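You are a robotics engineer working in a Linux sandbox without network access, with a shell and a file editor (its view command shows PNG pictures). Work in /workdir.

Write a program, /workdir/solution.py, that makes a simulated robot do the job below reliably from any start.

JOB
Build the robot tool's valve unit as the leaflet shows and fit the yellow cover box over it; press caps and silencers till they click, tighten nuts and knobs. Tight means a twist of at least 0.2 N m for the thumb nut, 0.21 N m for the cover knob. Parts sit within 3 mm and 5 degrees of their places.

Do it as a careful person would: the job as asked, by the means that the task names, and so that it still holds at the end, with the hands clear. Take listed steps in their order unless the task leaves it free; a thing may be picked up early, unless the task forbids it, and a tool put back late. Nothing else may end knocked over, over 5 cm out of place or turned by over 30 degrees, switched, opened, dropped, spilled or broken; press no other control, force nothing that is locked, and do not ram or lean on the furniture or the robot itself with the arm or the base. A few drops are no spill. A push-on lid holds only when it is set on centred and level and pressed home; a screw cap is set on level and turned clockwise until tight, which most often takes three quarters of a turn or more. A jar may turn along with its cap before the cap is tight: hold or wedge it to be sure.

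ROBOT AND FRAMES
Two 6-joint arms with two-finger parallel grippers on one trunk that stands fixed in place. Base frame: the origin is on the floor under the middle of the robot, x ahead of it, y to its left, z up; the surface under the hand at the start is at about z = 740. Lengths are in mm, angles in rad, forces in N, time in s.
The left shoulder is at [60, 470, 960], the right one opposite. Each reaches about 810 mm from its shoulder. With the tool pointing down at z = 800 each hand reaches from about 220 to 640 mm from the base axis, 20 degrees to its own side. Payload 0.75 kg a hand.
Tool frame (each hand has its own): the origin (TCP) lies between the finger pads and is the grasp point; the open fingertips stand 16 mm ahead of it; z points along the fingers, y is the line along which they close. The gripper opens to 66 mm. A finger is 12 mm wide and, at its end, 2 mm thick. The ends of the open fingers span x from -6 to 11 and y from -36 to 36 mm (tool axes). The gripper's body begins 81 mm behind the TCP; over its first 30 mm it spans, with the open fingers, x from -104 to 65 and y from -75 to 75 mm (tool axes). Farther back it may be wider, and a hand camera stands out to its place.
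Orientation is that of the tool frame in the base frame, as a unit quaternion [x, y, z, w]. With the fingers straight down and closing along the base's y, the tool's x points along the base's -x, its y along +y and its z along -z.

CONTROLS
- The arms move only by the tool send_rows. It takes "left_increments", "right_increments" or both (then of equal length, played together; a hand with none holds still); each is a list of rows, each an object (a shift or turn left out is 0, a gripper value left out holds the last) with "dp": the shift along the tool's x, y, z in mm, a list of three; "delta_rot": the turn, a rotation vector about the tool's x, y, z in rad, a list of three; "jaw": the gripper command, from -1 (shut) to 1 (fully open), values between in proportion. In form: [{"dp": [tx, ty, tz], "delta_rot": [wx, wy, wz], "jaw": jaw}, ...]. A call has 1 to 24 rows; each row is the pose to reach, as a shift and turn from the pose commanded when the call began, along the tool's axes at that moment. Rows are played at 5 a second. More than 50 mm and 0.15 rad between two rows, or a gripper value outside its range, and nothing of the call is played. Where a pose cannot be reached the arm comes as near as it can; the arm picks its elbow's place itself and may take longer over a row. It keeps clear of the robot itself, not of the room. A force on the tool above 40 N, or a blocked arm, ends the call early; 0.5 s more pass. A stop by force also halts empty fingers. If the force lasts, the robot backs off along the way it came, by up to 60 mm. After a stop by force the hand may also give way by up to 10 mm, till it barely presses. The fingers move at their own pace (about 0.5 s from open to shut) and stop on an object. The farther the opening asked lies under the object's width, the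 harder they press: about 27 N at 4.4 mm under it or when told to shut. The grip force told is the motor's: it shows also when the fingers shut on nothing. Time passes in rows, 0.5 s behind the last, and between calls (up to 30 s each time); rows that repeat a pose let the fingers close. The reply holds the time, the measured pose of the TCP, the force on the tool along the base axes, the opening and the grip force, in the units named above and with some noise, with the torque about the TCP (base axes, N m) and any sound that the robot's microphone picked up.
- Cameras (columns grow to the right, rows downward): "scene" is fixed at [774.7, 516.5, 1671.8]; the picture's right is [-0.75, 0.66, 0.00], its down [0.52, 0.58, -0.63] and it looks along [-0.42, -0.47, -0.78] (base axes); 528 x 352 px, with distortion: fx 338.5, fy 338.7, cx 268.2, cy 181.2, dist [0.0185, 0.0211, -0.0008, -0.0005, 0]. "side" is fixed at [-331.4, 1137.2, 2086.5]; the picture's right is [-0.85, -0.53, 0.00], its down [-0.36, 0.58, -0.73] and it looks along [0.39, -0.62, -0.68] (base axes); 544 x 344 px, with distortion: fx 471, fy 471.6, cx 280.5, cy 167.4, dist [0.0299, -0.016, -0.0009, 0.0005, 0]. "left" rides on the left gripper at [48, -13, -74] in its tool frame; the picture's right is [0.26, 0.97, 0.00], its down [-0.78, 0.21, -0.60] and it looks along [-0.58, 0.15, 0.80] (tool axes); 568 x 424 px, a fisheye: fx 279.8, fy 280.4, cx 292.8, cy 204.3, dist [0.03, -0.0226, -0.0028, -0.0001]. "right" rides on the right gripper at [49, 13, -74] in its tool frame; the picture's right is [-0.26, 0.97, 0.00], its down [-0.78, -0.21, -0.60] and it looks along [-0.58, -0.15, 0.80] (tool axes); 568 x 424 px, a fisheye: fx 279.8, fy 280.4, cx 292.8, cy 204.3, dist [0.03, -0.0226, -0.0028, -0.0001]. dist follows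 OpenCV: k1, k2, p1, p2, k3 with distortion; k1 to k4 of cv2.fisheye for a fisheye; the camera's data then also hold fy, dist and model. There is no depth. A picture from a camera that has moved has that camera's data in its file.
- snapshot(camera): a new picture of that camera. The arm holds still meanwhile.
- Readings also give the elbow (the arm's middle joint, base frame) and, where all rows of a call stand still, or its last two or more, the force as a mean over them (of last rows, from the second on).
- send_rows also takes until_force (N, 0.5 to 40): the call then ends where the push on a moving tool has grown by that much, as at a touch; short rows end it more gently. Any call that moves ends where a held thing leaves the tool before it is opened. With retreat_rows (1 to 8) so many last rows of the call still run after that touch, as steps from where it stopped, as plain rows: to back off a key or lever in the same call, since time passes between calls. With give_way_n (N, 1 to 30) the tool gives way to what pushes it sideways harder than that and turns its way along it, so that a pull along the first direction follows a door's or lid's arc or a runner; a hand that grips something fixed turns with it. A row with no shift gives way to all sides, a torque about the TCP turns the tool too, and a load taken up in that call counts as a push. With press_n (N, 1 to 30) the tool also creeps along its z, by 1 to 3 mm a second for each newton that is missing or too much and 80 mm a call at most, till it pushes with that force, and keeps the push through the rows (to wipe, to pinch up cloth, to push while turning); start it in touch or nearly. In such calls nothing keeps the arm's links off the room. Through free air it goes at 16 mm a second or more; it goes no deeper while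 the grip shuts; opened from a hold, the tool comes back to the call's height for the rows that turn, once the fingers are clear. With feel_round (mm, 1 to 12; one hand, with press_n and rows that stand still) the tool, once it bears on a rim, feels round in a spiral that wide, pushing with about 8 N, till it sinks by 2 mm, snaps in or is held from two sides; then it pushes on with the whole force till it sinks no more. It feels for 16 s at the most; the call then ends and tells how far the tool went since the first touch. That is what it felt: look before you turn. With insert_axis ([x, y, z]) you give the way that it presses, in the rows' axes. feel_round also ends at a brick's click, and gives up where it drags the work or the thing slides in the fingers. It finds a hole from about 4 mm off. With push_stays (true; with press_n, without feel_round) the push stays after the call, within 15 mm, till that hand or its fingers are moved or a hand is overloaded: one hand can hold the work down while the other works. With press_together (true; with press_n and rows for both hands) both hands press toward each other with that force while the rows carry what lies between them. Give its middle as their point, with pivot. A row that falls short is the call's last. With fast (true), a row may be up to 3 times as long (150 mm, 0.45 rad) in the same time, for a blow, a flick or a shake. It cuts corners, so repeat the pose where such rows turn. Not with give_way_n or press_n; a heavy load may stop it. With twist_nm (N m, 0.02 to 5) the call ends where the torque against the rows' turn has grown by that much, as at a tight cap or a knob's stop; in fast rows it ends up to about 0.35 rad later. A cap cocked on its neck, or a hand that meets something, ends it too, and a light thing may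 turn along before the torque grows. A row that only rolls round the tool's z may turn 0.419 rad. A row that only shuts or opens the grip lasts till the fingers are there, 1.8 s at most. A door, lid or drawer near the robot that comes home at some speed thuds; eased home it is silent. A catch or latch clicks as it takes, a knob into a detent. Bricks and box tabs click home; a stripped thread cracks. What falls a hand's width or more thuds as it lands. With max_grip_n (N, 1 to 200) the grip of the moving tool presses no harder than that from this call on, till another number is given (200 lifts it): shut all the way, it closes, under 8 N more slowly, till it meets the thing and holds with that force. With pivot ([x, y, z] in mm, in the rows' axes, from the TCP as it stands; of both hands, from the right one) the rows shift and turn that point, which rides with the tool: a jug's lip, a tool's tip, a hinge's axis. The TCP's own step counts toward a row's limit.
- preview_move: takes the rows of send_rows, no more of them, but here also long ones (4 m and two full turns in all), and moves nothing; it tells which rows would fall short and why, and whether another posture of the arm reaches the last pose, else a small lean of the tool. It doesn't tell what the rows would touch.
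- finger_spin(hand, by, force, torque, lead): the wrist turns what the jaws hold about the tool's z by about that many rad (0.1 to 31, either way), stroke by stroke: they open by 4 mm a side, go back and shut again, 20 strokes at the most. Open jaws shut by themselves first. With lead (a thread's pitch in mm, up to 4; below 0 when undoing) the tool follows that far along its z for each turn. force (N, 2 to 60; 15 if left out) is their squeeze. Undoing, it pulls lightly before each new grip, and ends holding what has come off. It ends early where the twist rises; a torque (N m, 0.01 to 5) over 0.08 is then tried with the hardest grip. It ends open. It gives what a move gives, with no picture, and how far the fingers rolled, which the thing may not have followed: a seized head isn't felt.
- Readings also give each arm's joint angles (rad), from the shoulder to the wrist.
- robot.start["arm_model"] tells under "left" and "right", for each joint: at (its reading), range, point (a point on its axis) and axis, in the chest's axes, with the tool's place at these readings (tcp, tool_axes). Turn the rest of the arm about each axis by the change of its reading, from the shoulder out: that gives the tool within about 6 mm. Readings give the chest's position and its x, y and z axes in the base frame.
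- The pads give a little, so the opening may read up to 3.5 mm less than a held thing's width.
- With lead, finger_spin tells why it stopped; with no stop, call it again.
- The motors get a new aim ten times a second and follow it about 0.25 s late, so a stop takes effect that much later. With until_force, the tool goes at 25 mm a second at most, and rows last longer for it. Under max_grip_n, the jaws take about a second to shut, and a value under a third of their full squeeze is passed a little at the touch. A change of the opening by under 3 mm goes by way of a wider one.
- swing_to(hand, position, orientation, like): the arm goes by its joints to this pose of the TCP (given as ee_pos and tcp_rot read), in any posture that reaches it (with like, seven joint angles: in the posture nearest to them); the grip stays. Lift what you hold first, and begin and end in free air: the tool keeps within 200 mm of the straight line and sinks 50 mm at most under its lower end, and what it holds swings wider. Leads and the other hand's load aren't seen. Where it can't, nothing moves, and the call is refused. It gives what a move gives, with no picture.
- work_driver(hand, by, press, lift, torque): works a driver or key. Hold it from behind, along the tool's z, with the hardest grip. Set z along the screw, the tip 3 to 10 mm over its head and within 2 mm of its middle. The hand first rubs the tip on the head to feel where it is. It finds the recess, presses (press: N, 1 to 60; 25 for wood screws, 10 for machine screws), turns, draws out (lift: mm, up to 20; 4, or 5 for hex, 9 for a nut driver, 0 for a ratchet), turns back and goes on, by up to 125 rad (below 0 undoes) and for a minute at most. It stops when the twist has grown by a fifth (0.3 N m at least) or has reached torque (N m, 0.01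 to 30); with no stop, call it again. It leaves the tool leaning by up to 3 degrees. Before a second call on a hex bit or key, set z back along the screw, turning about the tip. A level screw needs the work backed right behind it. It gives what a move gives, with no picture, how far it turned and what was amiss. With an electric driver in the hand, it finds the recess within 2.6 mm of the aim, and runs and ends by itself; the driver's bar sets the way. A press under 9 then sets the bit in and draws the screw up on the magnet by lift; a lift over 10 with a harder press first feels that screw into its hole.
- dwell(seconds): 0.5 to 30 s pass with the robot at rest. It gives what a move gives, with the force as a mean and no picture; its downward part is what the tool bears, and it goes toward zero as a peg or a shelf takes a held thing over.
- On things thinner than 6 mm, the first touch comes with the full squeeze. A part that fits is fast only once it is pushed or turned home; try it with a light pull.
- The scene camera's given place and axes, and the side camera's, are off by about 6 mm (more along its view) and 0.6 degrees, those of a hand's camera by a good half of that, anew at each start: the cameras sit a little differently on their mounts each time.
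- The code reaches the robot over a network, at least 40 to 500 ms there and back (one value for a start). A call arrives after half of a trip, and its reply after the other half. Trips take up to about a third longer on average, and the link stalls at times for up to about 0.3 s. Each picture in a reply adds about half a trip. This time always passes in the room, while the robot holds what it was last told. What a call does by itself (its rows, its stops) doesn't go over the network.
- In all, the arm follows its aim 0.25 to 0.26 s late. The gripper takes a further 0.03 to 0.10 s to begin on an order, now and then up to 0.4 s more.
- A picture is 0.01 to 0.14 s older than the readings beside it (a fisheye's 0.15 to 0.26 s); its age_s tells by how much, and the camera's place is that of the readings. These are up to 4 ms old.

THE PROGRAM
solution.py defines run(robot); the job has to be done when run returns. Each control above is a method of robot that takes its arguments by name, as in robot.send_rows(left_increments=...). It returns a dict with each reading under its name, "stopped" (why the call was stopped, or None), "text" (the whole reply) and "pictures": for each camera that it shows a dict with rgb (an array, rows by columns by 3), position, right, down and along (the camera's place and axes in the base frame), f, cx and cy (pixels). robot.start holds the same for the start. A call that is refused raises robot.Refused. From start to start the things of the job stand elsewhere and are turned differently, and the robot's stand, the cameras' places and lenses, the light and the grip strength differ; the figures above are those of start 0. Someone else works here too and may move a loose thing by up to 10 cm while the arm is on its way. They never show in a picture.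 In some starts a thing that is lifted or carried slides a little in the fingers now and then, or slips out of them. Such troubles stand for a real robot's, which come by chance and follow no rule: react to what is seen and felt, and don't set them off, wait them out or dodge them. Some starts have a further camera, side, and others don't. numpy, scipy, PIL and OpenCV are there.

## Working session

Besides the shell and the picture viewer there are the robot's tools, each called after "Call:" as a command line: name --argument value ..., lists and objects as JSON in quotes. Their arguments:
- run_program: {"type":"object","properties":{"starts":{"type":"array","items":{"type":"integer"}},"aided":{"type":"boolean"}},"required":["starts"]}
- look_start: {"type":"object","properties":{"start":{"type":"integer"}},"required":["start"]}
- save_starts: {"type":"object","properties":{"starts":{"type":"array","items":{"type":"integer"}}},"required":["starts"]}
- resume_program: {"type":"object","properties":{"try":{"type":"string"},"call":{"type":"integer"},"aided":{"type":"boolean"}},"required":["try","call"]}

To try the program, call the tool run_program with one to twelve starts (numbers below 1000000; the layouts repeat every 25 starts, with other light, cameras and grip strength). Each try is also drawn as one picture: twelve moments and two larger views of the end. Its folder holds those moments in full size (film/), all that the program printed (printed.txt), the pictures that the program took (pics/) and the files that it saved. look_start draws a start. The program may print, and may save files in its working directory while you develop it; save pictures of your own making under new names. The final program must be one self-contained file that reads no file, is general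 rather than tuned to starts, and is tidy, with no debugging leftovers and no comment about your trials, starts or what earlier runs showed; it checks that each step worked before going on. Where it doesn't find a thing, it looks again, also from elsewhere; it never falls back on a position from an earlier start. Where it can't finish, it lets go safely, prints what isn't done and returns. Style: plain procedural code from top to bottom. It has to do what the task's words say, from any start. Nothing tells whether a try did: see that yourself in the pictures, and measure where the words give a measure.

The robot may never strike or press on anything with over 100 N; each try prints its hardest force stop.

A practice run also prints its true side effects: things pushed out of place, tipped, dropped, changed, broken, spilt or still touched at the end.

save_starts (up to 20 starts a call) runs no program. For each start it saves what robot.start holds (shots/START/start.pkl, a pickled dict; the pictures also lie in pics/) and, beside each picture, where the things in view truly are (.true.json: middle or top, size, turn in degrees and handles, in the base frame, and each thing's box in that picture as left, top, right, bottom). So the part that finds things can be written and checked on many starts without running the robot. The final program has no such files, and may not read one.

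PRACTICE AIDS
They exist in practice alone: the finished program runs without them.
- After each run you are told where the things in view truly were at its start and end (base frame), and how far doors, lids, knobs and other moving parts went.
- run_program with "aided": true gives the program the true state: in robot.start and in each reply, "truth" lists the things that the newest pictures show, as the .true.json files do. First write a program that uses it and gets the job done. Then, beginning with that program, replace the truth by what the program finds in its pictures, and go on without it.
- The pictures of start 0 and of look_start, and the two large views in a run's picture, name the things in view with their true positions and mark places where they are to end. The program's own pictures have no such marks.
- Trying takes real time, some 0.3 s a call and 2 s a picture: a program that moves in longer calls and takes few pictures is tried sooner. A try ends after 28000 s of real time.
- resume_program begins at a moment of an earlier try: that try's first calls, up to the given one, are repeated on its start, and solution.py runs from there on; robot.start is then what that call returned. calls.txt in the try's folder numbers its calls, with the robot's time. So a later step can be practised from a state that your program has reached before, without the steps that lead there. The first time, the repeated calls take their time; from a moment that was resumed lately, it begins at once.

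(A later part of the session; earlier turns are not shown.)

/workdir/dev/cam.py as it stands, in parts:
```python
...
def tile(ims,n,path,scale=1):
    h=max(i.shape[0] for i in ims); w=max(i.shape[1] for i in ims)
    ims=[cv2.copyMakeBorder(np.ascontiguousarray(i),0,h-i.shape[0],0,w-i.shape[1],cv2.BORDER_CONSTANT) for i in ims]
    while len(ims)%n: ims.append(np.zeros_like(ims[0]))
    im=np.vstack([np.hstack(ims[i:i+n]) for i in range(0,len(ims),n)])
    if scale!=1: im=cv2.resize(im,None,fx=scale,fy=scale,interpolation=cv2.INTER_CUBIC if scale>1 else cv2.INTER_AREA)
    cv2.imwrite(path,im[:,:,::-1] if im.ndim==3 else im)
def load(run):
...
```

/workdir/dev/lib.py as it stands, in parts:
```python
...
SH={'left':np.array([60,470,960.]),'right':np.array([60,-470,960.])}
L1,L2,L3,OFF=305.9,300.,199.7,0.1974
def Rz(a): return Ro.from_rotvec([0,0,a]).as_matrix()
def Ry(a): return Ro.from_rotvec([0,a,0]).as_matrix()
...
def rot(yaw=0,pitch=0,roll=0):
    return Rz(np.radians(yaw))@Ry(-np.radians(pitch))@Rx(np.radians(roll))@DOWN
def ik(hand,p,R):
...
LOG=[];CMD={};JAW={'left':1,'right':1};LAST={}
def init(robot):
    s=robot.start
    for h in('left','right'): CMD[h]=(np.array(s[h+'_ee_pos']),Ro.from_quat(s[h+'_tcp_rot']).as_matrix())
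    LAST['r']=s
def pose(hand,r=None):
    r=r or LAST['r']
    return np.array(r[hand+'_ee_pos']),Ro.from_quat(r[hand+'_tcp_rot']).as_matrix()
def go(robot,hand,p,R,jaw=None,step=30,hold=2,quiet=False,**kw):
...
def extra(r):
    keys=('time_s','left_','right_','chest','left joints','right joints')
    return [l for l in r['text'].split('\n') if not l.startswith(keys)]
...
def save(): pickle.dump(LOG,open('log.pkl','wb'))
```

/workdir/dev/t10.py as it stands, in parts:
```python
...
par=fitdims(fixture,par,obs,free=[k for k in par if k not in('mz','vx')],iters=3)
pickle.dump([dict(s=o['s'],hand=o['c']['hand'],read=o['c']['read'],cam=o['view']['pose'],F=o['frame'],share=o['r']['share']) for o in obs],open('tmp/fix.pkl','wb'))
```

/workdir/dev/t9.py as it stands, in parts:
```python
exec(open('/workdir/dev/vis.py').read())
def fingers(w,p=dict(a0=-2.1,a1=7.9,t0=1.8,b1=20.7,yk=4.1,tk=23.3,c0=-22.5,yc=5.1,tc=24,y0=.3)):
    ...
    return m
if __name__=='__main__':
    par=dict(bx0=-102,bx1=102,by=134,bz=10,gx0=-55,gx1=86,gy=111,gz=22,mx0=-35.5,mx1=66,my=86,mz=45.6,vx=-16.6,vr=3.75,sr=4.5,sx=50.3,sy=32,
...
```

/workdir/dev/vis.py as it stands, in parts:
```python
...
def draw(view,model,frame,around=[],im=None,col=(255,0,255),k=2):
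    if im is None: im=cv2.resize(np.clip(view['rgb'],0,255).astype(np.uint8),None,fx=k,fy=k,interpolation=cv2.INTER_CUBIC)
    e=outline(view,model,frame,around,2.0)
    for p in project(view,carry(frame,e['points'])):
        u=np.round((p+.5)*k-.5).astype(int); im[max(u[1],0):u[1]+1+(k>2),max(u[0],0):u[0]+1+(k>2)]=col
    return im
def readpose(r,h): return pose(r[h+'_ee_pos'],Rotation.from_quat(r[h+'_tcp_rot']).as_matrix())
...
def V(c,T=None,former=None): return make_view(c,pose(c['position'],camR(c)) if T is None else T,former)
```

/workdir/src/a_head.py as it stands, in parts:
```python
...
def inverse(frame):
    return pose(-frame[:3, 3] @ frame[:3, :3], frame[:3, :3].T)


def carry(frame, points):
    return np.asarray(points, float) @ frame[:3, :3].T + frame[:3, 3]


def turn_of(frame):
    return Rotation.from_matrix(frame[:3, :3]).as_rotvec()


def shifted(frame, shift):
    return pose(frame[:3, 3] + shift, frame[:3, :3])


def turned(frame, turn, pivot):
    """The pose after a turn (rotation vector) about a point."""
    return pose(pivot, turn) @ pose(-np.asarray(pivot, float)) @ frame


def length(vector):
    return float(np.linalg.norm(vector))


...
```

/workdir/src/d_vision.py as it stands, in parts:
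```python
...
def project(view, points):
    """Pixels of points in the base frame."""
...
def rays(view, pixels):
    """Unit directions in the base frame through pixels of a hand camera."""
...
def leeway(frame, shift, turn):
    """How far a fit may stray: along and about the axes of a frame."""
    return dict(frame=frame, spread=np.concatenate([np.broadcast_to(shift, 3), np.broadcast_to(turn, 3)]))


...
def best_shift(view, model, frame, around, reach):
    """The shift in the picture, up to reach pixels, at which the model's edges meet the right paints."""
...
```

```bash
cd /workdir; cat > dev/t11.py <<'E'
exec(open('/workdir/dev/vis.py').read())
import lib
D=pickle.load(open('tmp/fix.pkl','rb'))
st=pickle.load(open('shots/3/start.pkl','rb')); 
def axes_of(hand,T):
    q=lib.ik(hand,T[:3,3],T[:3,:3]); S=lib.SH[hand]
    R1=lib.Rz(q[0]); R2=R1@lib.Ry(q[1]); E=S+R2@np.array([60,0,300.]); R3=R2@lib.Ry(q[2]); W=E+R3@np.array([0,0,300.]); R4=R3@lib.Rz(q[3])
    return q,np.array([Z,R1[:,1],R1[:,1],R3[:,2],R4[:,1],T[:3,2]]),np.array([S,S,E,W,W,W])
def torques(ax,pt,T):
    S,E,W=pt[0],pt[2],pt[3]
    ms=[(0.8,(S+E)/2,1),(0.7,(E+W)/2,2),(0.9,W+T[:3,2]*95+T[:3,0]*8,5)]
    return np.array([sum(np.cross((p-pt[j])/1e3,-9.81*m*Z)@ax[j] for m,p,k in ms if j<=k) for j in range(6)])
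for d in D:
    d['T']=readpose(d['read'],d['hand']); d['q'],d['ax'],d['pt']=axes_of(d['hand'],d['T']); d['tau']=torques(d['ax'],d['pt'],d['T'])
    d['rel']=inverse(d['F'])@d['cam']
keys=sorted({(d['s'],d['hand']) for d in D}); ss=sorted({d['s'] for d in D})
def res(x,mode,ret=False):
    A=x[:12*len(keys)].reshape(-1,12); Fx=x[12*len(keys):12*len(keys)+3*len(ss)].reshape(-1,3); g=x[-12:]; out=[]
    for d in D:
        a=A[keys.index((d['s'],d['hand']))]; f=Fx[ss.index(d['s'])]
        dq=a[:6]+(g[:6]*d['tau'] if mode>0 else 0)+(g[6:]*np.tanh(d['tau']/.05) if mode>1 else 0)
        T=d['cam']@pose(a[9:],a[6:9]*DEG)
        for j in range(5,-1,-1): T=turned(T,d['ax'][j]*dq[j]*DEG,d['pt'][j])
        F=pose([f[0],f[1],740],Z*f[2]*DEG)
        E=inverse(F)@T@inverse(d['rel'])
        out.append(np.r_[carry(E,[0,0,45])-[0,0,45],turn_of(E)/DEG])
    out=np.array(out)
    if ret: return out
    return np.r_[(out/[1,1,1,.3,.3,.3]).ravel(),(A/([2]*6+[.4]*3+[2]*3)).ravel(),g/3,Fx[:,2]/1.5]
for mode in(0,1,2):
    x0=np.r_[np.zeros(12*len(keys)),np.ravel([np.r_[np.mean([d['F'][:2,3] for d in D if d['s']==s],0),0] for s in ss]),np.zeros(12)]
    r=least_squares(res,x0,args=(mode,),max_nfev=5); x=r.x
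    print(mode,'rms',res(x,mode,1).std(0),'g',x[-12:])
    if mode>0: print(x[:12*len(keys)].reshape(-1,12)); print(x[12*len(keys):-12].reshape(-1,3))
print(np.c_[res(x,2,1),[d['q'] for d in D],[d['tau'] for d in D]][:16])
E
python dev/t11.py
```

```text
0 rms [0.38 0.38 0.55 0.14 0.15 0.07] g [0. 0. 0. 0. 0. 0. 0. 0. 0. 0. 0. 0.]
1 rms [0.36 0.38 0.53 0.13 0.14 0.06] g [-0.   -0.01  0.01  0.26  0.23  0.07  0.    0.    0.    0.    0.    0.  ]
[[ 1.59  0.57 -0.75 -2.17  2.6  -0.92 -0.03 -0.09 -0.22  2.55  0.16  0.71]
 [-0.44  0.01  0.14  1.5   0.16 -1.67 -0.56  0.14  0.05 -0.71 -2.49 -0.97]
 [ 0.81  0.63 -0.04 -3.43 -1.15  1.06 -0.2   0.02  0.11 -0.94 -3.79  3.63]
 [-0.34  0.27  0.35 -1.51  0.68 -2.85 -0.34 -0.18 -0.3   0.53 -2.53 -3.78]
 [-1.31  0.55 -0.03  4.46  0.54 -0.53  0.09  0.25  0.14  0.5  -0.31  2.14]
 [ 0.55  0.3  -0.12 -0.49 -0.1  -0.13  0.05  0.29  0.17  0.87 -0.34  0.62]
 [ 0.82 -0.39  0.53 -2.2   0.83 -0.29 -0.03 -0.29 -0.32  1.93 -3.28 -0.56]
 [ 1.41  0.48  0.03 -4.32  1.19 -0.77 -0.14  0.29  0.16  0.19 -0.53 -1.32]]
[[ 430.65    1.82    0.19]
 [ 382.47 -156.87   -0.89]
 [ 480.36  104.65    0.1 ]
 [ 427.89   -2.23    0.12]]
2 rms [0.35 0.39 0.53 0.13 0.14 0.06] g [ 0.   -0.01  0.01  0.24  0.01  0.04 -0.    0.32  0.02  0.    0.04  0.84]
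[[ 1.59  0.29 -0.77 -2.17  2.59 -0.9  -0.03 -0.09 -0.22  2.57  0.2   0.67]
 [-0.44 -0.27  0.12  1.5   0.15 -1.67 -0.56  0.14  0.05 -0.69 -2.47 -1.01]
 [ 0.82  0.32  0.01 -3.43 -1.18  1.08 -0.21  0.02  0.11 -0.96 -3.76  3.51]
 [-0.32  0.01  0.3  -1.51  0.69 -2.85 -0.35 -0.18 -0.3   0.51 -2.46 -3.76]
 [-1.33  0.25 -0.02  4.47  0.53 -0.54  0.08  0.24  0.13  0.45 -0.28  2.13]
 [ 0.56 -0.   -0.1  -0.48 -0.11 -0.13  0.04  0.28  0.17  0.83 -0.32  0.5 ]
 [ 0.83 -0.64  0.46 -2.2   0.85 -0.25 -0.03 -0.3  -0.32  1.93 -3.3  -0.58]
 [ 1.4   0.19  0.   -4.33  1.21 -0.75 -0.14  0.28  0.16  0.16 -0.57 -1.34]]
[[ 430.73    1.81    0.19]
 [ 382.54 -156.63   -0.87]
 [ 480.29  104.54    0.1 ]
 [ 428.06   -2.31    0.09]]
[[-0.23 -0.3   1.1   0.17 -0.1  -0.   -0.69  0.48  1.03 -0.15  1.6   1.34  0.    7.45  3.68  0.06  0.01  0.  ]
 [ 0.01  0.4  -0.71 -0.09  0.02 -0.06 -1.11  0.86  0.59  0.11  1.66 -1.14  0.    8.88  3.65 -0.03  0.   -0.  ]
 [-0.41 -0.7  -0.67  0.09 -0.11  0.02 -1.21  0.54  0.85  0.11  1.61 -0.57  0.    7.74  3.68 -0.05  0.06 -0.  ]
 [ 0.37  0.15  1.47  0.35 -0.12  0.12 -0.82  0.93  0.42  0.08  1.78  1.77  0.    9.03  3.61 -0.13  0.02  0.  ]
 [ 0.25  0.67 -0.49  0.07 -0.41  0.01 -1.08  0.73  0.9   0.12  1.4  -0.75  0.    8.51  3.71 -0.06  0.04 -0.  ]
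 [-0.16  0.04  0.22  0.16 -0.03  0.04 -1.01  0.53  1.19  0.06  1.23 -0.29  0.    7.73  3.72 -0.03  0.08 -0.  ]
 [-0.54 -0.28 -0.61  0.23 -0.18  0.15 -1.13  0.46  1.32  0.2   1.3  -1.16  0.    7.28  3.62 -0.09  0.02 -0.  ]
 [ 0.69 -0.5  -0.12 -0.01  0.13 -0.   -1.13  0.99  0.27  0.16  1.79 -0.98  0.    9.11  3.54 -0.07  0.04 -0.  ]
 [ 0.05  0.02 -0.41 -0.05 -0.04 -0.    0.8   0.19  1.8   0.16  0.79 -0.39  0.    5.88  3.59 -0.07  0.22 -0.  ]
 [ 0.05 -0.04 -0.52 -0.05 -0.19  0.03  1.32  0.46  1.29 -0.47  1.27  1.37  0.    7.39  3.71  0.29  0.06  0.  ]
 [-0.18 -0.2   0.54 -0.17 -0.08 -0.06  0.35  0.42  1.33  0.44  1.4  -1.64  0.    7.11  3.62 -0.28 -0.02 -0.  ]
 [-0.13  0.61 -0.07 -0.1  -0.08 -0.08  0.73  0.56  0.95  0.12  1.6  -1.31  0.    7.81  3.68 -0.03  0.   -0.  ]
 [-0.08 -0.02  0.18 -0.01  0.03 -0.04  1.06  0.86  0.43 -0.15  1.76  1.01  0.    8.81  3.57  0.06  0.04 -0.  ]
 [-0.27  0.42 -0.3  -0.29  0.02 -0.11  0.72  0.3   1.29  0.15  1.48 -1.12  0.    6.56  3.7  -0.07  0.02 -0.  ]
 [ 0.13  0.28 -0.13  0.05  0.14  0.    0.99  0.76  0.83 -0.03  1.63 -0.33  0.    8.44  3.54  0.05 -0.14  0.  ]
 [ 0.47 -0.56  0.75 -0.24 -0.28 -0.01  0.41  0.86  0.63  0.34  1.72 -1.75  0.    8.84  3.62 -0.21 -0.04 -0.  ]]
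```

```bash
cd /workdir; cat > dev/t12.py <<'E'
exec(open('/workdir/dev/t9.py').read().split("if __name__")[0])
L=load('006_start3'); L2=load('006_start7')
ims=[]
for c in (L[4],L[5],L2[4],L[-1]):
    v=V(c); T=readpose(c['read'],c['hand']); w=c['read'][c['hand']+'_width']; m=fingers(66 if w>60 else w)
    sh,sc=best_shift(v,m,T,[],24)
    p=carry(T,[0,0,0]); d=length(p-v['pose'][:3,3])
    T2=shifted(T,(rays(v,project(v,p)+sh)-rays(v,project(v,p)))*d)
    r=fit(v,m,T2,[],leeway(pose(v['pose'][:3,3],T[:3,:3]),2.5,.35*DEG),(9,6,3.5,2),T); print(r['share'],r['count'],w)
    im=cv2.resize((255*(np.clip(v['rgb'],0,255)/255)**.55).astype(np.uint8),None,fx=2,fy=2,interpolation=cv2.INTER_CUBIC)
    ims.append(draw(v,m,r['pose'],im=im)[220:,100:1050])
tile(ims,2,'tmp/a.png',1)
E
python dev/t12.py
```

```text
0.7614160879504547 110 42.6
0.8233175520257001 90 20.0
0.7887652764221416 135 42.8
0.5125292098306062 86 66.1
```

View /workdir/tmp/a.png

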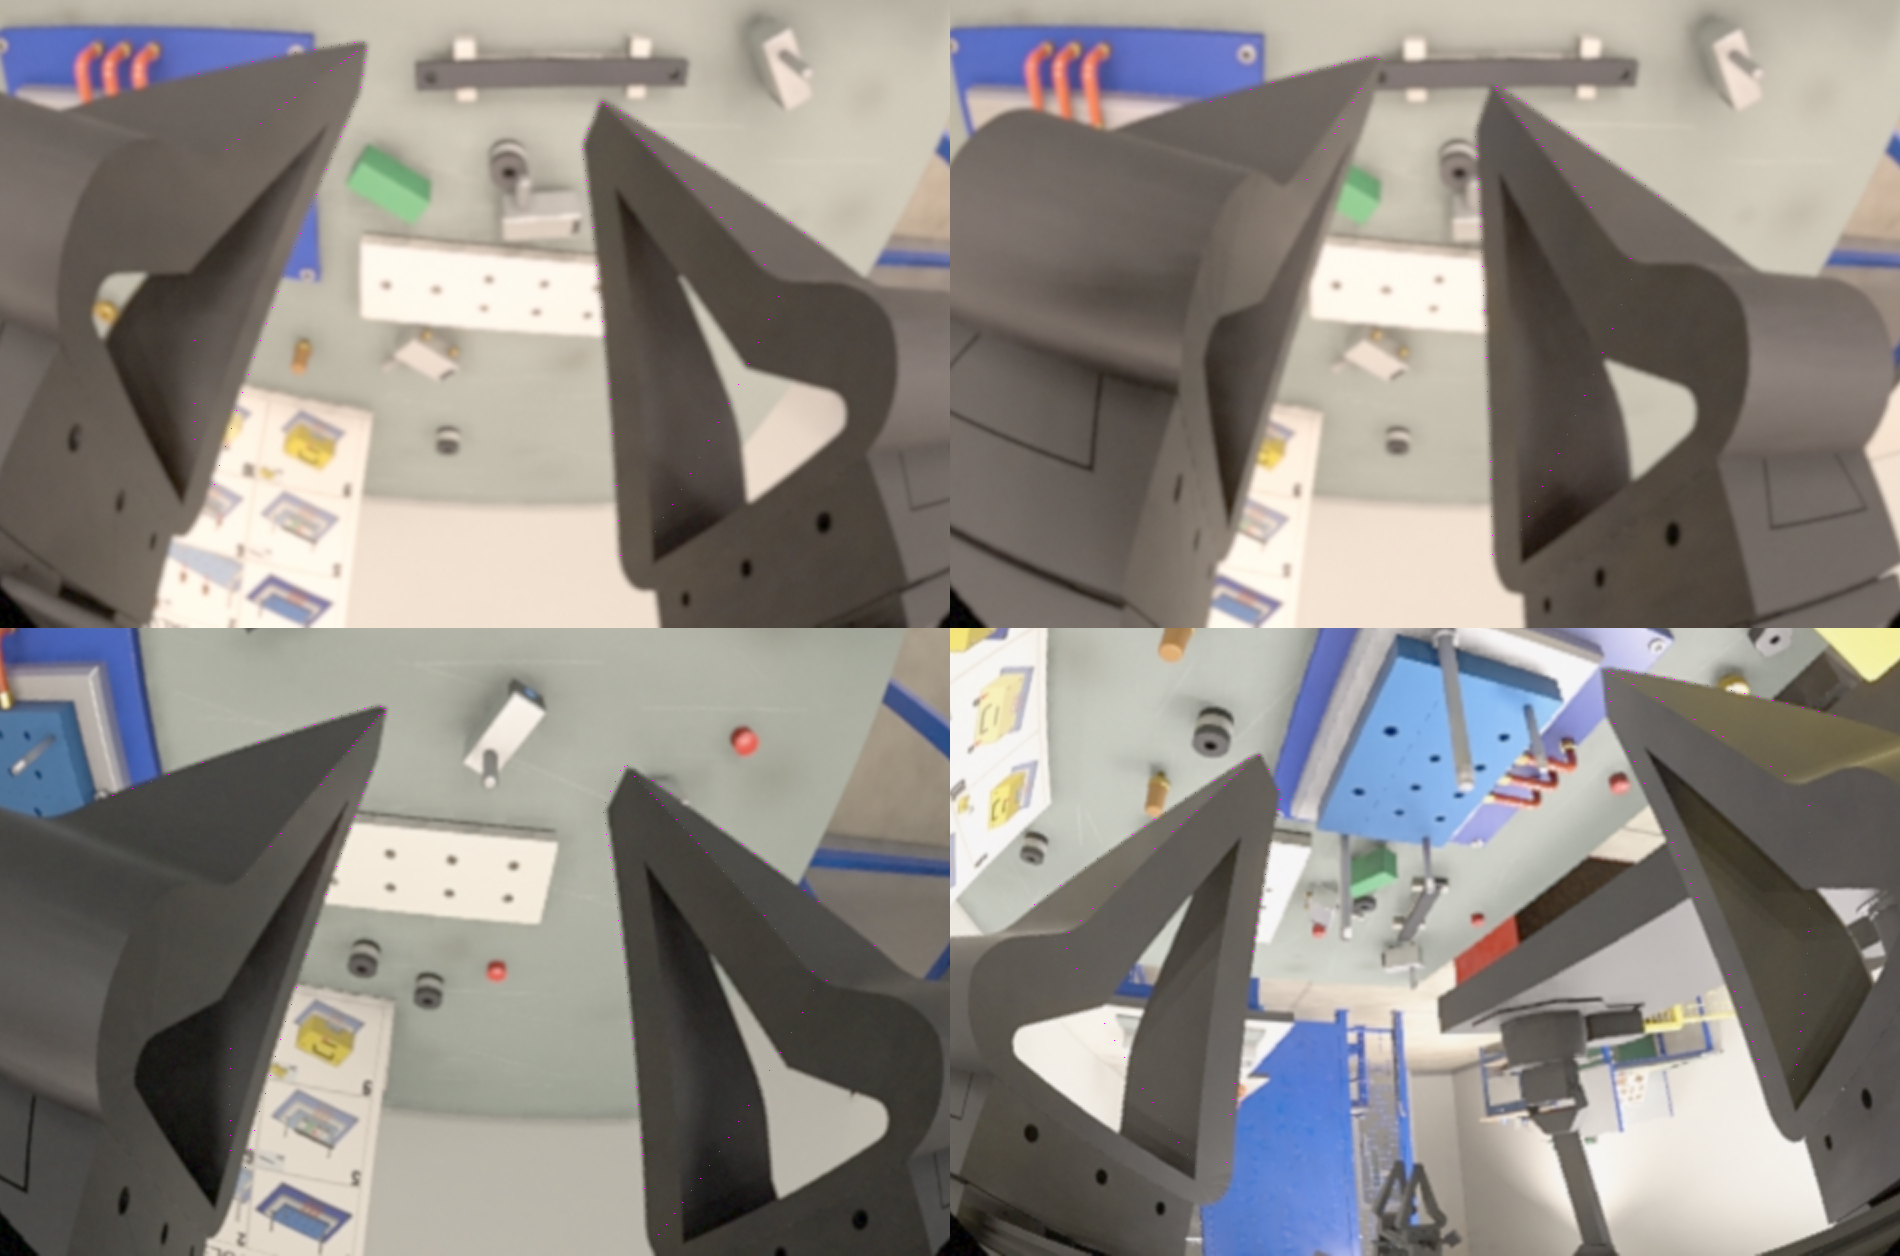

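```bash
cd /workdir; cat > solution.py <<'E'
import sys; sys.path.insert(0,'/workdir/dev')
from lib import *
import os
def fk(hand,q):
    R2=Rz(q[0])@Ry(q[1]); R3=R2@Ry(q[2]); R=R3@Rz(q[3])@Ry(q[4])@Rz(q[5])
    return SH[hand]+R2@np.array([60,0,300.])+R3[:,2]*300+R[:,2]*L3,R
def rows(robot,qs,tag):
    a={}
    for h in qs:
        p0,R0=CMD[h]; rr=[]
        for q in qs[h]:
            p,R=fk(h,q); rr.append(dict(dp=list(R0.T@(p-p0)),delta_rot=list(Ro.from_matrix(R0.T@R).as_rotvec())))
        a[h+'_increments']=rr; CMD[h]=(p,R)
    r=robot.send_rows(**a); LAST['r']=r; LOG.append((tag,qs,r))
    if r['stopped'] or 'reach' in r['text']: print(r['stopped'],extra(r))
def run(robot):
    init(robot); s=int(os.getcwd().split('start')[-1]); rng=np.random.default_rng(s)
    for h,sg in(('left',1),('right',-1)):
        go(robot,h,[400,sg*200,960] if h=='left' else [350,-300,1000],rot(-sg*20),quiet=True)
    q0={h:ik(h,*CMD[h]) for h in CMD}; q=dict(q0)
    print(fk('left',q0['left'])[0],CMD['left'][0])
    sc=np.array([1,1,1,2,2,2])
    if s==1:
        for i in range(130):
            a=rng.choice([.002,.004,.008,.016])
            q={h:q0[h]+np.clip(q[h]-q0[h]+rng.normal(0,a,6)*sc,-.05,.05) for h in q}
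            try: rows(robot,{h:[q[h]] for h in q},'step')
            except robot.Refused: break
    if s==2:
        for i in range(14):
            qn={h:q0[h]+rng.uniform(-.07,.07,6) for h in q}
            rows(robot,{h:[q[h]+(qn[h]-q[h])*k/5 for k in range(1,6)] for h in q},'move'); q=qn
            for t in(.5,.5,1,2,4): r=robot.dwell(seconds=t); LOG.append(('dwell',{h:[q[h]] for h in q},r))
    if s==5:
        for i in range(22):
            qn={h:q0[h]+rng.uniform(-.07,.07,6) for h in q}
            rows(robot,{h:[q[h]+(qn[h]-q[h])*k/5 for k in range(1,6)] for h in q},'move'); q=qn
            n=(8,16)[i%2]
            rows(robot,{h:[q[h]+np.array([.02,.02,.02,.04,.04,.04])*(1-k/n)*(1,1,-1,-1)[k%4] for k in range(n+1)] for h in q},'dither')
    if s==6:
        for j in range(2):
            for sg in(1,-1):
                for k in range(30):
                    q={h:q[h]+sg*(.002,.004)[j]*sc*np.array([1,1,-1,1,1,1]) for h in q}; rows(robot,{h:[q[h]] for h in q},'ramp')
    save()
E
```

```text
(no output)
```

Call:
run_program --starts '[1,2,5,6]' --aided true

```text
start 1: the program ran to its end; ended at 124 s after 132 calls; force stops 0; side effects: none; picture: runs/007_start1/film.png
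truly, at the start (base frame, mm): air valve middle [416.0, 479.0, 774.0], turned -70.0 degrees; solenoid coil middle [627.0, 370.0, 752.0], turned -122.0 degrees; air valve middle [408.0, 415.0, 774.0], turned -93.0 degrees; solenoid coil middle [453.0, 351.0, 752.0], turned 12.0 degrees; air valve middle [633.0, 502.0, 774.0], turned 5.0 degrees; solenoid coil middle [610.0, 235.0, 752.0], turned -13.0 degrees; blanking block middle [624.0, 141.0, 758.0], turned -58.0 degrees; clamp bar middle [305.0, 309.0, 756.0], turned -118.0 degrees; yellow cover middle [531.0, -329.0, 815.0], turned -58.0 degrees; coil cap middle [286.0, 157.0, 746.0], turned 48.0 degrees; coil cap middle [416.0, 587.0, 746.0], turned -135.0 degrees; coil cap middle [350.0, 427.0, 746.0], turned 148.0 degrees; thumb nut middle [287.0, -44.0, 747.0], turned -35.0 degrees; exhaust silencer middle [566.0, 6.0, 759.0], turned 102.0 degrees; cover knob middle [439.0, -78.0, 749.0], turned -157.0 degrees; thumb nut middle [273.0, 56.0, 747.0], turned -72.0 degrees
truly, at the end (base frame, mm): air valve middle [416.0, 479.0, 774.0], turned -70.0 degrees; solenoid coil middle [627.0, 370.0, 752.0], turned -122.0 degrees; air valve middle [408.0, 415.0, 774.0], turned -93.0 degrees; solenoid coil middle [453.0, 351.0, 752.0], turned 12.0 degrees; air valve middle [633.0, 502.0, 774.0], turned 5.0 degrees; solenoid coil middle [610.0, 235.0, 752.0], turned -13.0 degrees; blanking block middle [624.0, 141.0, 758.0], turned -58.0 degrees; clamp bar middle [305.0, 309.0, 756.0], turned -118.0 degrees; yellow cover middle [531.0, -329.0, 815.0], turned -58.0 degrees; coil cap middle [286.0, 157.0, 746.0], turned 48.0 degrees; coil cap middle [416.0, 587.0, 746.0], turned -135.0 degrees; coil cap middle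 [350.0, 427.0, 746.0], turned 148.0 degrees; thumb nut middle [287.0, -44.0, 747.0], turned -35.0 degrees; exhaust silencer middle [566.0, 6.0, 759.0], turned 102.0 degrees; cover knob middle [439.0, -78.0, 749.0], turned -157.0 degrees; thumb nut middle [273.0, 56.0, 747.0], turned -72.0 degrees
[400.01409542 199.98880658 960.03705277] [400. 200. 960.]

start 2: the program ran to its end; ended at 186 s after 86 calls; force stops 0; side effects: none; picture: runs/007_start2/film.png
truly, at the start (base frame, mm): air valve middle [504.0, 524.0, 774.0], turned 139.0 degrees; solenoid coil middle [674.0, 412.0, 752.0], turned -154.0 degrees; air valve middle [585.0, 309.0, 774.0], turned -48.0 degrees; solenoid coil middle [353.0, 312.0, 752.0], turned -48.0 degrees; air valve middle [581.0, 118.0, 774.0], turned -173.0 degrees; solenoid coil middle [680.0, 324.0, 752.0], turned 166.0 degrees; blanking block middle [414.0, 248.0, 758.0], turned -13.0 degrees; clamp bar middle [240.0, 310.0, 756.0], turned -90.0 degrees; yellow cover middle [376.0, -347.0, 815.0], turned 148.0 degrees; coil cap middle [572.0, 202.0, 746.0], turned -73.0 degrees; coil cap middle [291.0, 389.0, 746.0], turned 144.0 degrees; coil cap middle [224.0, 181.0, 746.0], turned -161.0 degrees; thumb nut middle [525.0, 74.0, 747.0], turned -132.0 degrees; exhaust silencer middle [524.0, -4.0, 759.0], turned -179.0 degrees; cover knob middle [228.0, -56.0, 749.0], turned 20.0 degrees; thumb nut middle [205.0, -161.0, 747.0], turned -166.0 degrees
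truly, at the end (base frame, mm): air valve middle [504.0, 524.0, 774.0], turned 139.0 degrees; solenoid coil middle [674.0, 412.0, 752.0], turned -154.0 degrees; air valve middle [585.0, 309.0, 774.0], turned -48.0 degrees; solenoid coil middle [353.0, 312.0, 752.0], turned -48.0 degrees; air valve middle [581.0, 118.0, 774.0], turned -173.0 degrees; solenoid coil middle [680.0, 324.0, 752.0], turned 166.0 degrees; blanking block middle [414.0, 248.0, 758.0], turned -13.0 degrees; clamp bar middle [240.0, 310.0, 756.0], turned -90.0 degrees; yellow cover middle [376.0, -347.0, 815.0], turned 148.0 degrees; coil cap middle [572.0, 202.0, 746.0], turned -73.0 degrees; coil cap middle [291.0, 389.0, 746.0], turned 144.0 degrees; coil cap middle [224.0, 181.0, 746.0], turned -161.0 degrees; thumb nut middle [525.0, 74.0, 747.0], turned -132.0 degrees; exhaust silencer middle [524.0, -4.0, 759.0], turned -179.0 degrees; cover knob middle [228.0, -56.0, 749.0], turned 20.0 degrees; thumb nut middle [205.0, -161.0, 747.0], turned -166.0 degrees
[400.01409542 199.98880658 960.03705277] [400. 200. 960.]

start 5: the program crashed; ended at 7 s after 4 calls; force stops 0; side effects: none; picture: runs/007_start5/film.png
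truly, at the start (base frame, mm): air valve middle [330.0, 505.0, 774.0], turned -131.0 degrees; solenoid coil middle [405.0, 397.0, 752.0], turned 154.0 degrees; air valve middle [685.0, 436.0, 774.0], turned -157.0 degrees; solenoid coil middle [345.0, 238.0, 752.0], turned -77.0 degrees; air valve middle [625.0, 371.0, 774.0], turned 17.0 degrees; solenoid coil middle [331.0, 387.0, 752.0], turned -92.0 degrees; blanking block middle [588.0, 167.0, 758.0], turned -44.0 degrees; clamp bar middle [277.0, 318.0, 756.0], turned -85.0 degrees; yellow cover middle [520.0, -325.0, 815.0], turned -147.0 degrees; coil cap middle [402.0, 323.0, 746.0], turned -30.0 degrees; coil cap middle [243.0, 455.0, 746.0], turned -171.0 degrees; coil cap middle [572.0, -71.0, 746.0], turned -12.0 degrees; thumb nut middle [274.0, 85.0, 747.0], turned -67.0 degrees; exhaust silencer middle [341.0, 313.0, 759.0], turned -56.0 degrees; cover knob middle [599.0, -19.0, 749.0], turned 12.0 degrees; thumb nut middle [365.0, -144.0, 747.0], turned -47.0 degrees
truly, at the end (base frame, mm): air valve middle [330.0, 505.0, 774.0], turned -131.0 degrees; solenoid coil middle [405.0, 397.0, 752.0], turned 154.0 degrees; air valve middle [685.0, 436.0, 774.0], turned -157.0 degrees; solenoid coil middle [345.0, 238.0, 752.0], turned -77.0 degrees; air valve middle [625.0, 371.0, 774.0], turned 17.0 degrees; solenoid coil middle [331.0, 387.0, 752.0], turned -92.0 degrees; blanking block middle [588.0, 167.0, 758.0], turned -44.0 degrees; clamp bar middle [277.0, 318.0, 756.0], turned -85.0 degrees; yellow cover middle [520.0, -325.0, 815.0], turned -147.0 degrees; coil cap middle [402.0, 323.0, 746.0], turned -30.0 degrees; coil cap middle [243.0, 455.0, 746.0], turned -171.0 degrees; coil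 cap middle [572.0, -71.0, 746.0], turned -12.0 degrees; thumb nut middle [274.0, 85.0, 747.0], turned -67.0 degrees; exhaust silencer middle [341.0, 313.0, 759.0], turned -56.0 degrees; cover knob middle [599.0, -19.0, 749.0], turned 12.0 degrees; thumb nut middle [365.0, -144.0, 747.0], turned -47.0 degrees
[400.01409542 199.98880658 960.03705277] [400. 200. 960.]
Traceback (most recent call last):
  File "solution.py", line 39, in run
    rows(robot,{h:[q[h]+np.array([.02,.02,.02,.04,.04,.04])*(1-k/n)*(1,1,-1,-1)[k%4] for k in range(n+1)] for h in q},'dither')
    ~~~~^^^^^^^^^^^^^^^^^^^^^^^^^^^^^^^^^^^^^^^^^^^^^^^^^^^^^^^^^^^^^^^^^^^^^^^^^^^^^^^^^^^^^^^^^^^^^^^^^^^^^^^^^^^^^^^^^^^^^^^
  File "solution.py", line 14, in rows
    r=robot.send_rows(**a); LAST['r']=r; LOG.append((tag,qs,r))
Refused: row 3 steps farther than a row can; nothing moved

start 6: the program ran to its end; ended at 98 s after 122 calls; force stops 0; side effects: none; picture: runs/007_start6/film.png
truly, at the start (base frame, mm): air valve middle [628.0, 277.0, 774.0], turned -44.0 degrees; solenoid coil middle [431.0, 493.0, 752.0], turned -3.0 degrees; air valve middle [339.0, 526.0, 774.0], turned 122.0 degrees; solenoid coil middle [397.0, 293.0, 752.0], turned -112.0 degrees; air valve middle [379.0, 380.0, 774.0], turned 40.0 degrees; solenoid coil middle [271.0, 37.0, 752.0], turned -117.0 degrees; blanking block middle [685.0, 487.0, 758.0], turned 21.0 degrees; clamp bar middle [257.0, 338.0, 756.0], turned -78.0 degrees; yellow cover middle [467.0, -334.0, 815.0], turned -35.0 degrees; coil cap middle [317.0, 363.0, 746.0], turned -83.0 degrees; coil cap middle [443.0, -67.0, 746.0], turned -34.0 degrees; coil cap middle [228.0, 138.0, 746.0], turned 29.0 degrees; thumb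 nut middle [343.0, -86.0, 747.0], turned 75.0 degrees; exhaust silencer middle [609.0, 357.0, 759.0], turned -46.0 degrees; cover knob middle [264.0, -31.0, 749.0], turned 16.0 degrees; thumb nut middle [584.0, 164.0, 747.0], turned -175.0 degrees
truly, at the end (base frame, mm): air valve middle [628.0, 277.0, 774.0], turned -44.0 degrees; solenoid coil middle [431.0, 493.0, 752.0], turned -3.0 degrees; air valve middle [339.0, 526.0, 774.0], turned 122.0 degrees; solenoid coil middle [397.0, 293.0, 752.0], turned -112.0 degrees; air valve middle [379.0, 380.0, 774.0], turned 40.0 degrees; solenoid coil middle [271.0, 37.0, 752.0], turned -117.0 degrees; blanking block middle [685.0, 487.0, 758.0], turned 21.0 degrees; clamp bar middle [257.0, 338.0, 756.0], turned -78.0 degrees; yellow cover middle [467.0, -334.0, 815.0], turned -35.0 degrees; coil cap middle [317.0, 363.0, 746.0], turned -83.0 degrees; coil cap middle [443.0, -67.0, 746.0], turned -34.0 degrees; coil cap middle [228.0, 138.0, 746.0], turned 29.0 degrees; thumb nut middle [343.0, -86.0, 747.0], turned 75.0 degrees; exhaust silencer middle [609.0, 357.0, 759.0], turned -46.0 degrees; cover knob middle [264.0, -31.0, 749.0], turned 16.0 degrees; thumb nut middle [584.0, 164.0, 747.0], turned -175.0 degrees
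[400.01409542 199.98880658 960.03705277] [400. 200. 960.]
```

```bash
cd /workdir; cat > dev/t13.py <<'E'
import sys; sys.path.insert(0,'/workdir/dev')
from lib import *
np.set_printoptions(precision=1,suppress=True,linewidth=190)
def get(s,h):
    L=[l for l in pickle.load(open(f'runs/007_start{s}/log.pkl','rb')) if l[0]!='go']
    return np.array([l[1][h][-1] for l in L])*1e3,np.array([ik(h,*pose(h,l[2])) for l in L])*1e3,L
try:
    import matplotlib; print('mpl')
except Exception as e: print(e)
import cv2
def plot(series,path,H=150,W=1500):
    ims=[]
    for ss in series:
        im=np.full((H,W,3),255,np.uint8); lo=min(s.min() for s in ss); hi=max(s.max() for s in ss)
        for s,c in zip(ss,((255,0,0),(0,0,255),(0,150,0))):
            p=np.c_[np.linspace(5,W-5,len(s)),H-5-(s-lo)/(hi-lo)*(H-10)].astype(np.int32); cv2.polylines(im,[p],False,c,1,cv2.LINE_AA)
        cv2.putText(im,'%.0f..%.0f'%(lo,hi),(5,15),0,.5,(0,0,0)); im[-1]=0; ims.append(im)
    cv2.imwrite(path,np.vstack(ims))
if __name__=='__main__':
    c,r,L=get(6,'left'); c1,r1,_=get(1,'left')
    plot([(np.r_[c[:,j]-c[0,j],c1[:,j]-c1[0,j]],np.r_[r[:,j]-c[0,j],r1[:,j]-c1[0,j]]) for j in range(6)],'tmp/a.png',190,1800)
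    c,r,L=get(2,'left')
    for i in range(6,48,6): print('step',c[i]-c[i-1],'\n  err',r[i]-c[i],r[i+1]-c[i],r[i+3]-c[i],r[i+5]-c[i])
E
python dev/t13.py
```

```text
No module named 'matplotlib'
step [ 23.9  51.9 -54.8  75.8  51.4  -6.4] 
  err [-0.  -8.3 12.4 -5.1 -0.7  1.9] [-0.4 -7.1 10.  -3.2  1.5  3. ] [ 0.2 -5.8  8.3 -5.   0.9  4.1] [ 0.4 -5.7  7.1 -4.1  0.3  2.1]
step [ -16.    35.7    6.7    8.5 -120.4  -81. ] 
  err [ 3.3 -5.4 -2.1 -6.7  9.4  8. ] [ 3.7 -3.9 -3.  -7.8 10.6  8.8] [ 3.7 -3.8 -2.8 -7.8 10.3  8.8] [ 3.3 -1.7 -3.1 -7.8  8.3  8.3]
step [ 27.8 -46.3  54.8 -35.8 109.9  71.3] 
  err [ -2.8  21.  -12.   -2.4   2.8  -4.1] [ -1.8  19.9 -11.   -5.    3.7  -2.5] [-1.1 18.8 -9.6 -5.1  3.4 -3.8] [-0.7 15.4 -6.2 -5.   3.4 -3.4]
step [-58.2 -77.7 -22.4   2.6   0.8  31. ] 
  err [ 5.2 17.7  9.2 -4.7  2.6  1.3] [ 5.3 18.   7.  -4.7  4.5  1.4] [ 5.6 16.6  6.3 -5.5  4.   1.9] [ 3.4 15.3  1.4 -2.7  4.8  1. ]
step [  10.    20.   -13.7  -48.1 -122.9   -0.3] 
  err [-2.7 -4.8  8.3  2.8  5.2 -1.5] [-2.2 -5.9  9.5  1.9  2.5 -0.7] [-2.6 -4.3  6.2  2.   4.2 -1.2] [-2.3 -4.1  4.1  2.1  1.6 -1. ]
step [ 81.   55.1   1.9  55.1 132.3 -84.9] 
  err [ 0.3 -8.9 -0.2 -4.5 -0.5  4.6] [ 0.7 -9.1  0.8 -4.5 -1.3  5. ] [ 1.2 -8.1  0.5 -5.4 -0.2  5.7] [ 1.4 -6.1  1.  -4.6 -0.1  5.7]
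step [-103.3  -38.9  -85.    44.9 -119.6  -23.7] 
  err [ 2.5 19.6  6.9 -9.3  8.2 -0.5] [ 2.4 19.7  4.1 -8.2  9.1 -0.7] [ 2.  18.3  2.8 -7.7  7.3 -1.2] [ 2.5 15.5  0.4 -9.1  7.1 -0.3]
```

View /workdir/tmp/a.png

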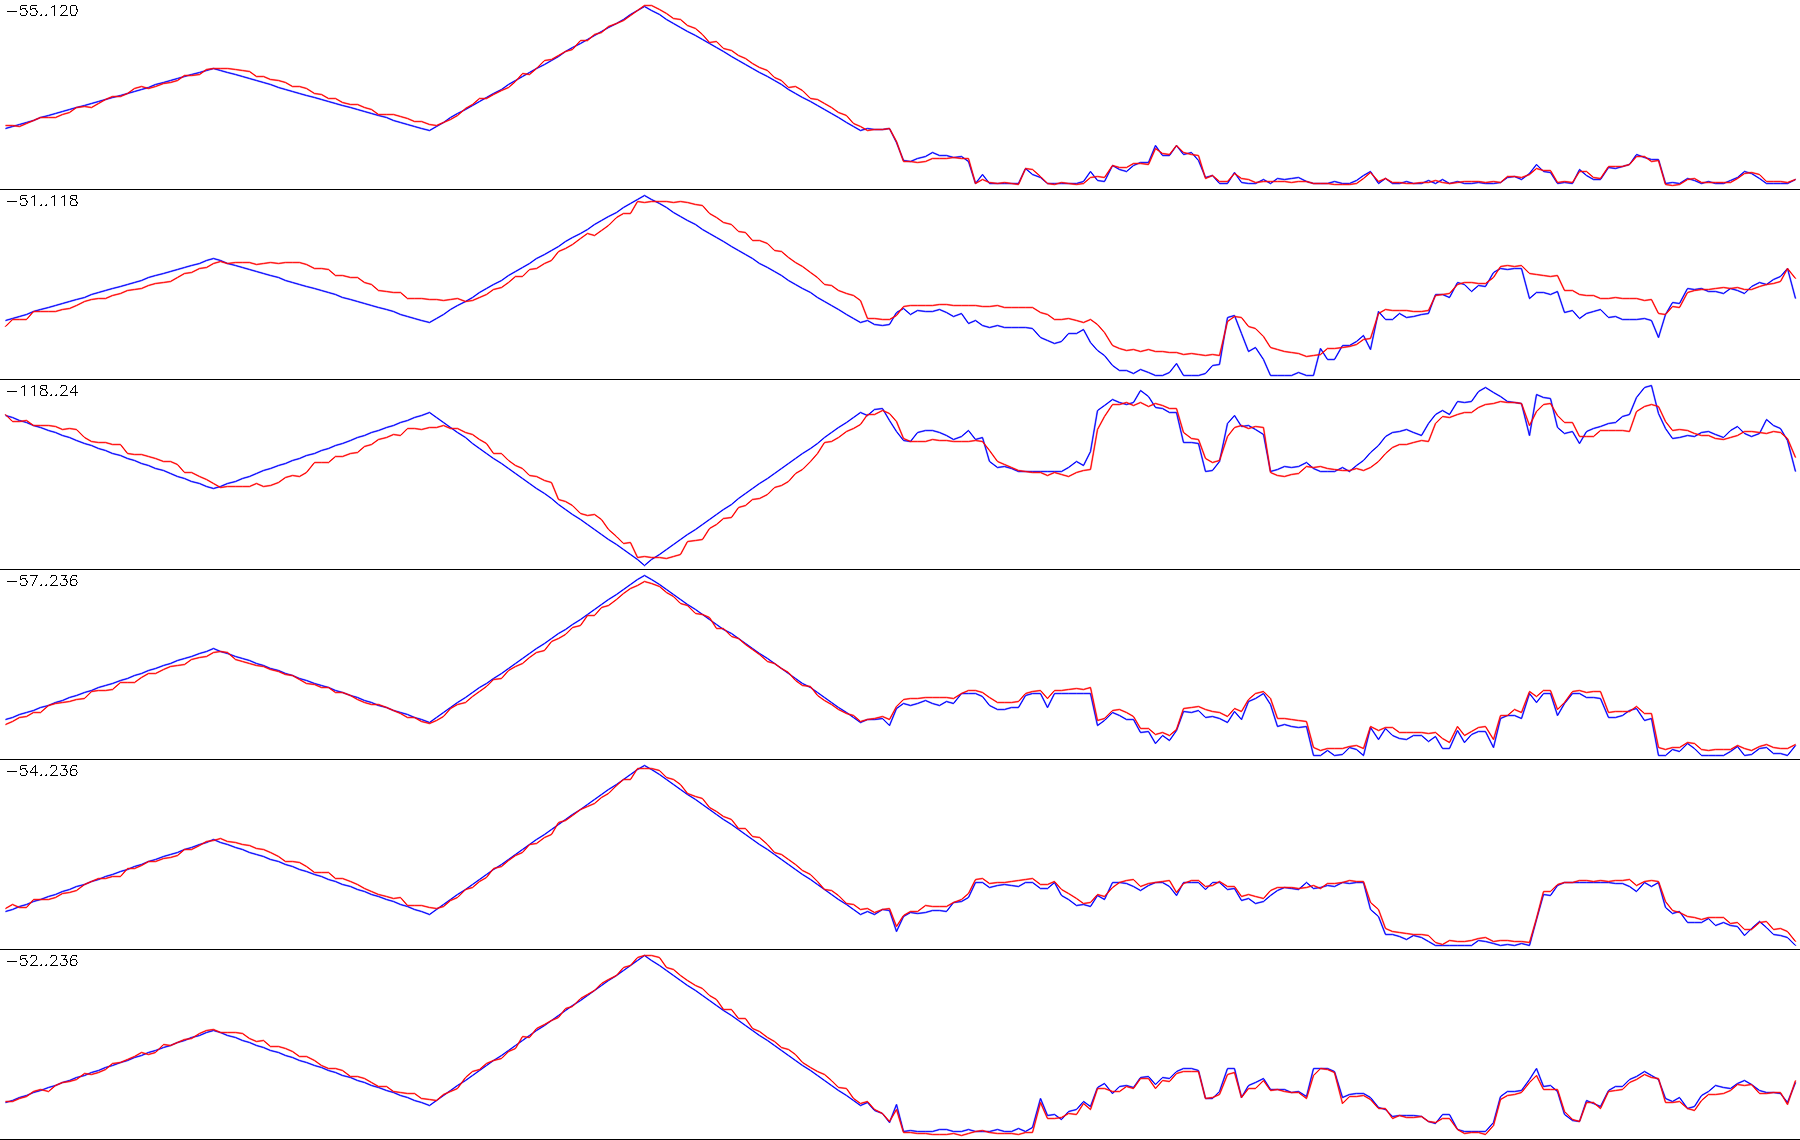

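```bash
cd /workdir; cat > dev/t14.py <<'E'
exec(open('dev/t13.py').read().split("if __name__")[0])
from scipy.optimize import least_squares
for s in(6,1,2):
  for h in('left','right'):
    c,r,L=get(s,h); J=np.array([l[2][h+'_joint angles'] for l in L])[:,[0,1,3,4,5,6]]*1e3
    if h=='left': J=J*[-1,1,1,1,1,-1]
    if s==6 and h=='left': print((J-r).mean(0),(J-r).std(0)); print(J[:24,1]); print(r[:24,1])
    J=J-(J-r).mean(0)
    out=[]
    for j in range(6):
        def f(x):
            mid=c[1:,j]+x[0]; return np.clip(J[:-1,j],mid-x[1],mid+x[1])-J[1:,j]
        o=least_squares(f,[0,3]); out.append(np.r_[o.x,o.fun.std()])
    print(s,h,*out,np.round(c[0]/1e3,1))
c,r,L=get(2,'left')
for l in L[6:18]: print(l[2]['left_ee_pos'],l[2]['left_tcp_rot'],l[2]['left_joint angles'],l[2]['left_contact_force'],l[2].get('left_mean force'),l[2]['time_s'])
E
python dev/t14.py
```

```text
No module named 'matplotlib'
[   0.1    1.8   -2.2 -171.3    1.2    0.8] [  0.7   0.8   1.  123.4   1.1   1.1]
[286. 291. 291. 293. 300. 300. 300. 300. 300. 302. 305. 309. 311. 311. 312. 316. 318. 319. 321. 321. 325. 326. 328. 330.]
[284.5 290.4 290.3 290.5 297.8 297.8 298.1 297.9 299.7 301.3 303.8 307.3 309.3 310.3 310.1 313.  315.  318.4 318.5 319.9 322.6 324.4 325.2 326.7]
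6 left [2.3 2.6 1.5] [ 6.7 13.1  1.7] [-1.4  8.3  2.2] [  4.8 297.    7.2] [2.1 4.8 2.8] [3.3 3.2 2.7] [-0.7  0.3  1.5  0.   1.3 -0.3]
6 right [-3.   3.2  1.5] [ 1.4 10.3  1.7] [4.6 8.3 2.3] [8.6 3.4 2.7] [-3.3  4.7  2.6] [-4.7  3.   3. ] [ 0.5 -0.1  1.8  0.   1.4  0.2]
1 left [-0.1  1.8  1.5] [10.  12.3  1.3] [-2.2  9.   2. ] [11.5 99.5 13.1] [4.9 3.1 2.7] [-3.3  2.3  2.4] [-0.7  0.3  1.5  0.   1.3 -0.3]
1 right [-6.5  2.8  1.7] [-6.  10.3  1.4] [10.1  5.4  1.7] [10.9  3.6  2.2] [-4.4  3.3  2.2] [-7.1  3.5  2.7] [ 0.5 -0.1  1.8  0.   1.4  0.2]
2 left [0.8 3.3 0.8] [ 6.  13.7  1.1] [-0.4  9.6  1.4] [ 1.7 99.5 15.6] [3.8 4.3 1.6] [0.5 6.2 1.8] [-0.7  0.3  1.6 -0.1  1.3 -0.3]
2 right [-4.7  3.9  1.3] [-2.6 10.7  1.2] [3.2 8.9 1.5] [8.1 4.9 1.1] [-2.3  4.8  1.4] [-7.5  5.5  1.7] [ 0.5 -0.1  1.8  0.   1.4  0.1]
[388.7, 207.3, 953.5] [0.193, 0.98, 0.025, -0.033] [0.681, 0.305, 0.0, 1.52, -0.014, 1.4, 0.293] [-10.3, 8.0, -3.1] None 19.9
[389.0, 207.3, 953.7] [0.194, 0.98, 0.026, -0.033] [0.681, 0.307, 0.0, 1.518, -0.014, 1.401, 0.293] [-10.0, 8.5, -2.7] [-10.67, 8.11, -2.55] 21.0
[389.1, 207.2, 953.8] [0.194, 0.98, 0.026, -0.033] [0.681, 0.307, 0.0, 1.517, -0.014, 1.401, 0.293] [-8.4, 5.7, -0.9] [-8.73, 6.98, -1.69] 22.1
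[389.4, 206.9, 953.6] [0.194, 0.98, 0.025, -0.033] [0.681, 0.307, 0.0, 1.517, -0.014, 1.401, 0.293] [-6.9, 4.3, -0.1] [-6.95, 5.52, -0.91] 23.8
[389.7, 206.8, 953.7] [0.194, 0.98, 0.025, -0.033] [0.681, 0.307, 0.0, 1.515, -0.014, 1.401, 0.293] [-5.5, 5.1, -0.1] [-6.3, 4.56, -0.69] 26.4
[389.9, 206.8, 953.9] [0.193, 0.98, 0.025, -0.032] [0.681, 0.309, 0.0, 1.513, -0.014, 1.401, 0.293] [-5.1, 3.3, -0.7] [-5.16, 3.72, -0.27] 31.1
[404.3, 189.0, 938.1] [0.164, 0.986, 0.009, 0.004] [0.693, 0.344, 0.0, 1.513, -0.019, 1.288, 0.368] [-3.6, 2.9, 3.1] None 32.9
[404.3, 189.0, 937.7] [0.164, 0.986, 0.009, 0.003] [0.693, 0.344, 0.0, 1.513, -0.019, 1.288, 0.368] [-4.5, 4.1, 1.8] [-3.64, 3.43, 2.17] 34.0
[404.3, 188.9, 937.6] [0.164, 0.986, 0.009, 0.003] [0.693, 0.344, 0.0, 1.513, -0.019, 1.288, 0.368] [-3.5, 3.0, 2.9] [-3.76, 3.45, 2.11] 35.1
[404.3, 189.0, 937.6] [0.164, 0.986, 0.009, 0.003] [0.693, 0.346, 0.0, 1.513, -0.019, 1.286, 0.368] [-4.3, 4.1, 1.8] [-3.46, 3.16, 2.07] 36.8
[404.4, 188.9, 937.3] [0.164, 0.986, 0.009, 0.003] [0.693, 0.346, 0.0, 1.513, -0.021, 1.286, 0.368] [-3.5, 2.8, 1.8] [-3.21, 3.11, 1.82] 39.4
[404.5, 188.6, 936.7] [0.164, 0.986, 0.009, 0.003] [0.693, 0.346, 0.0, 1.513, -0.021, 1.286, 0.368] [-2.4, 1.9, 1.3] [-3.01, 2.61, 1.61] 44.1
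```

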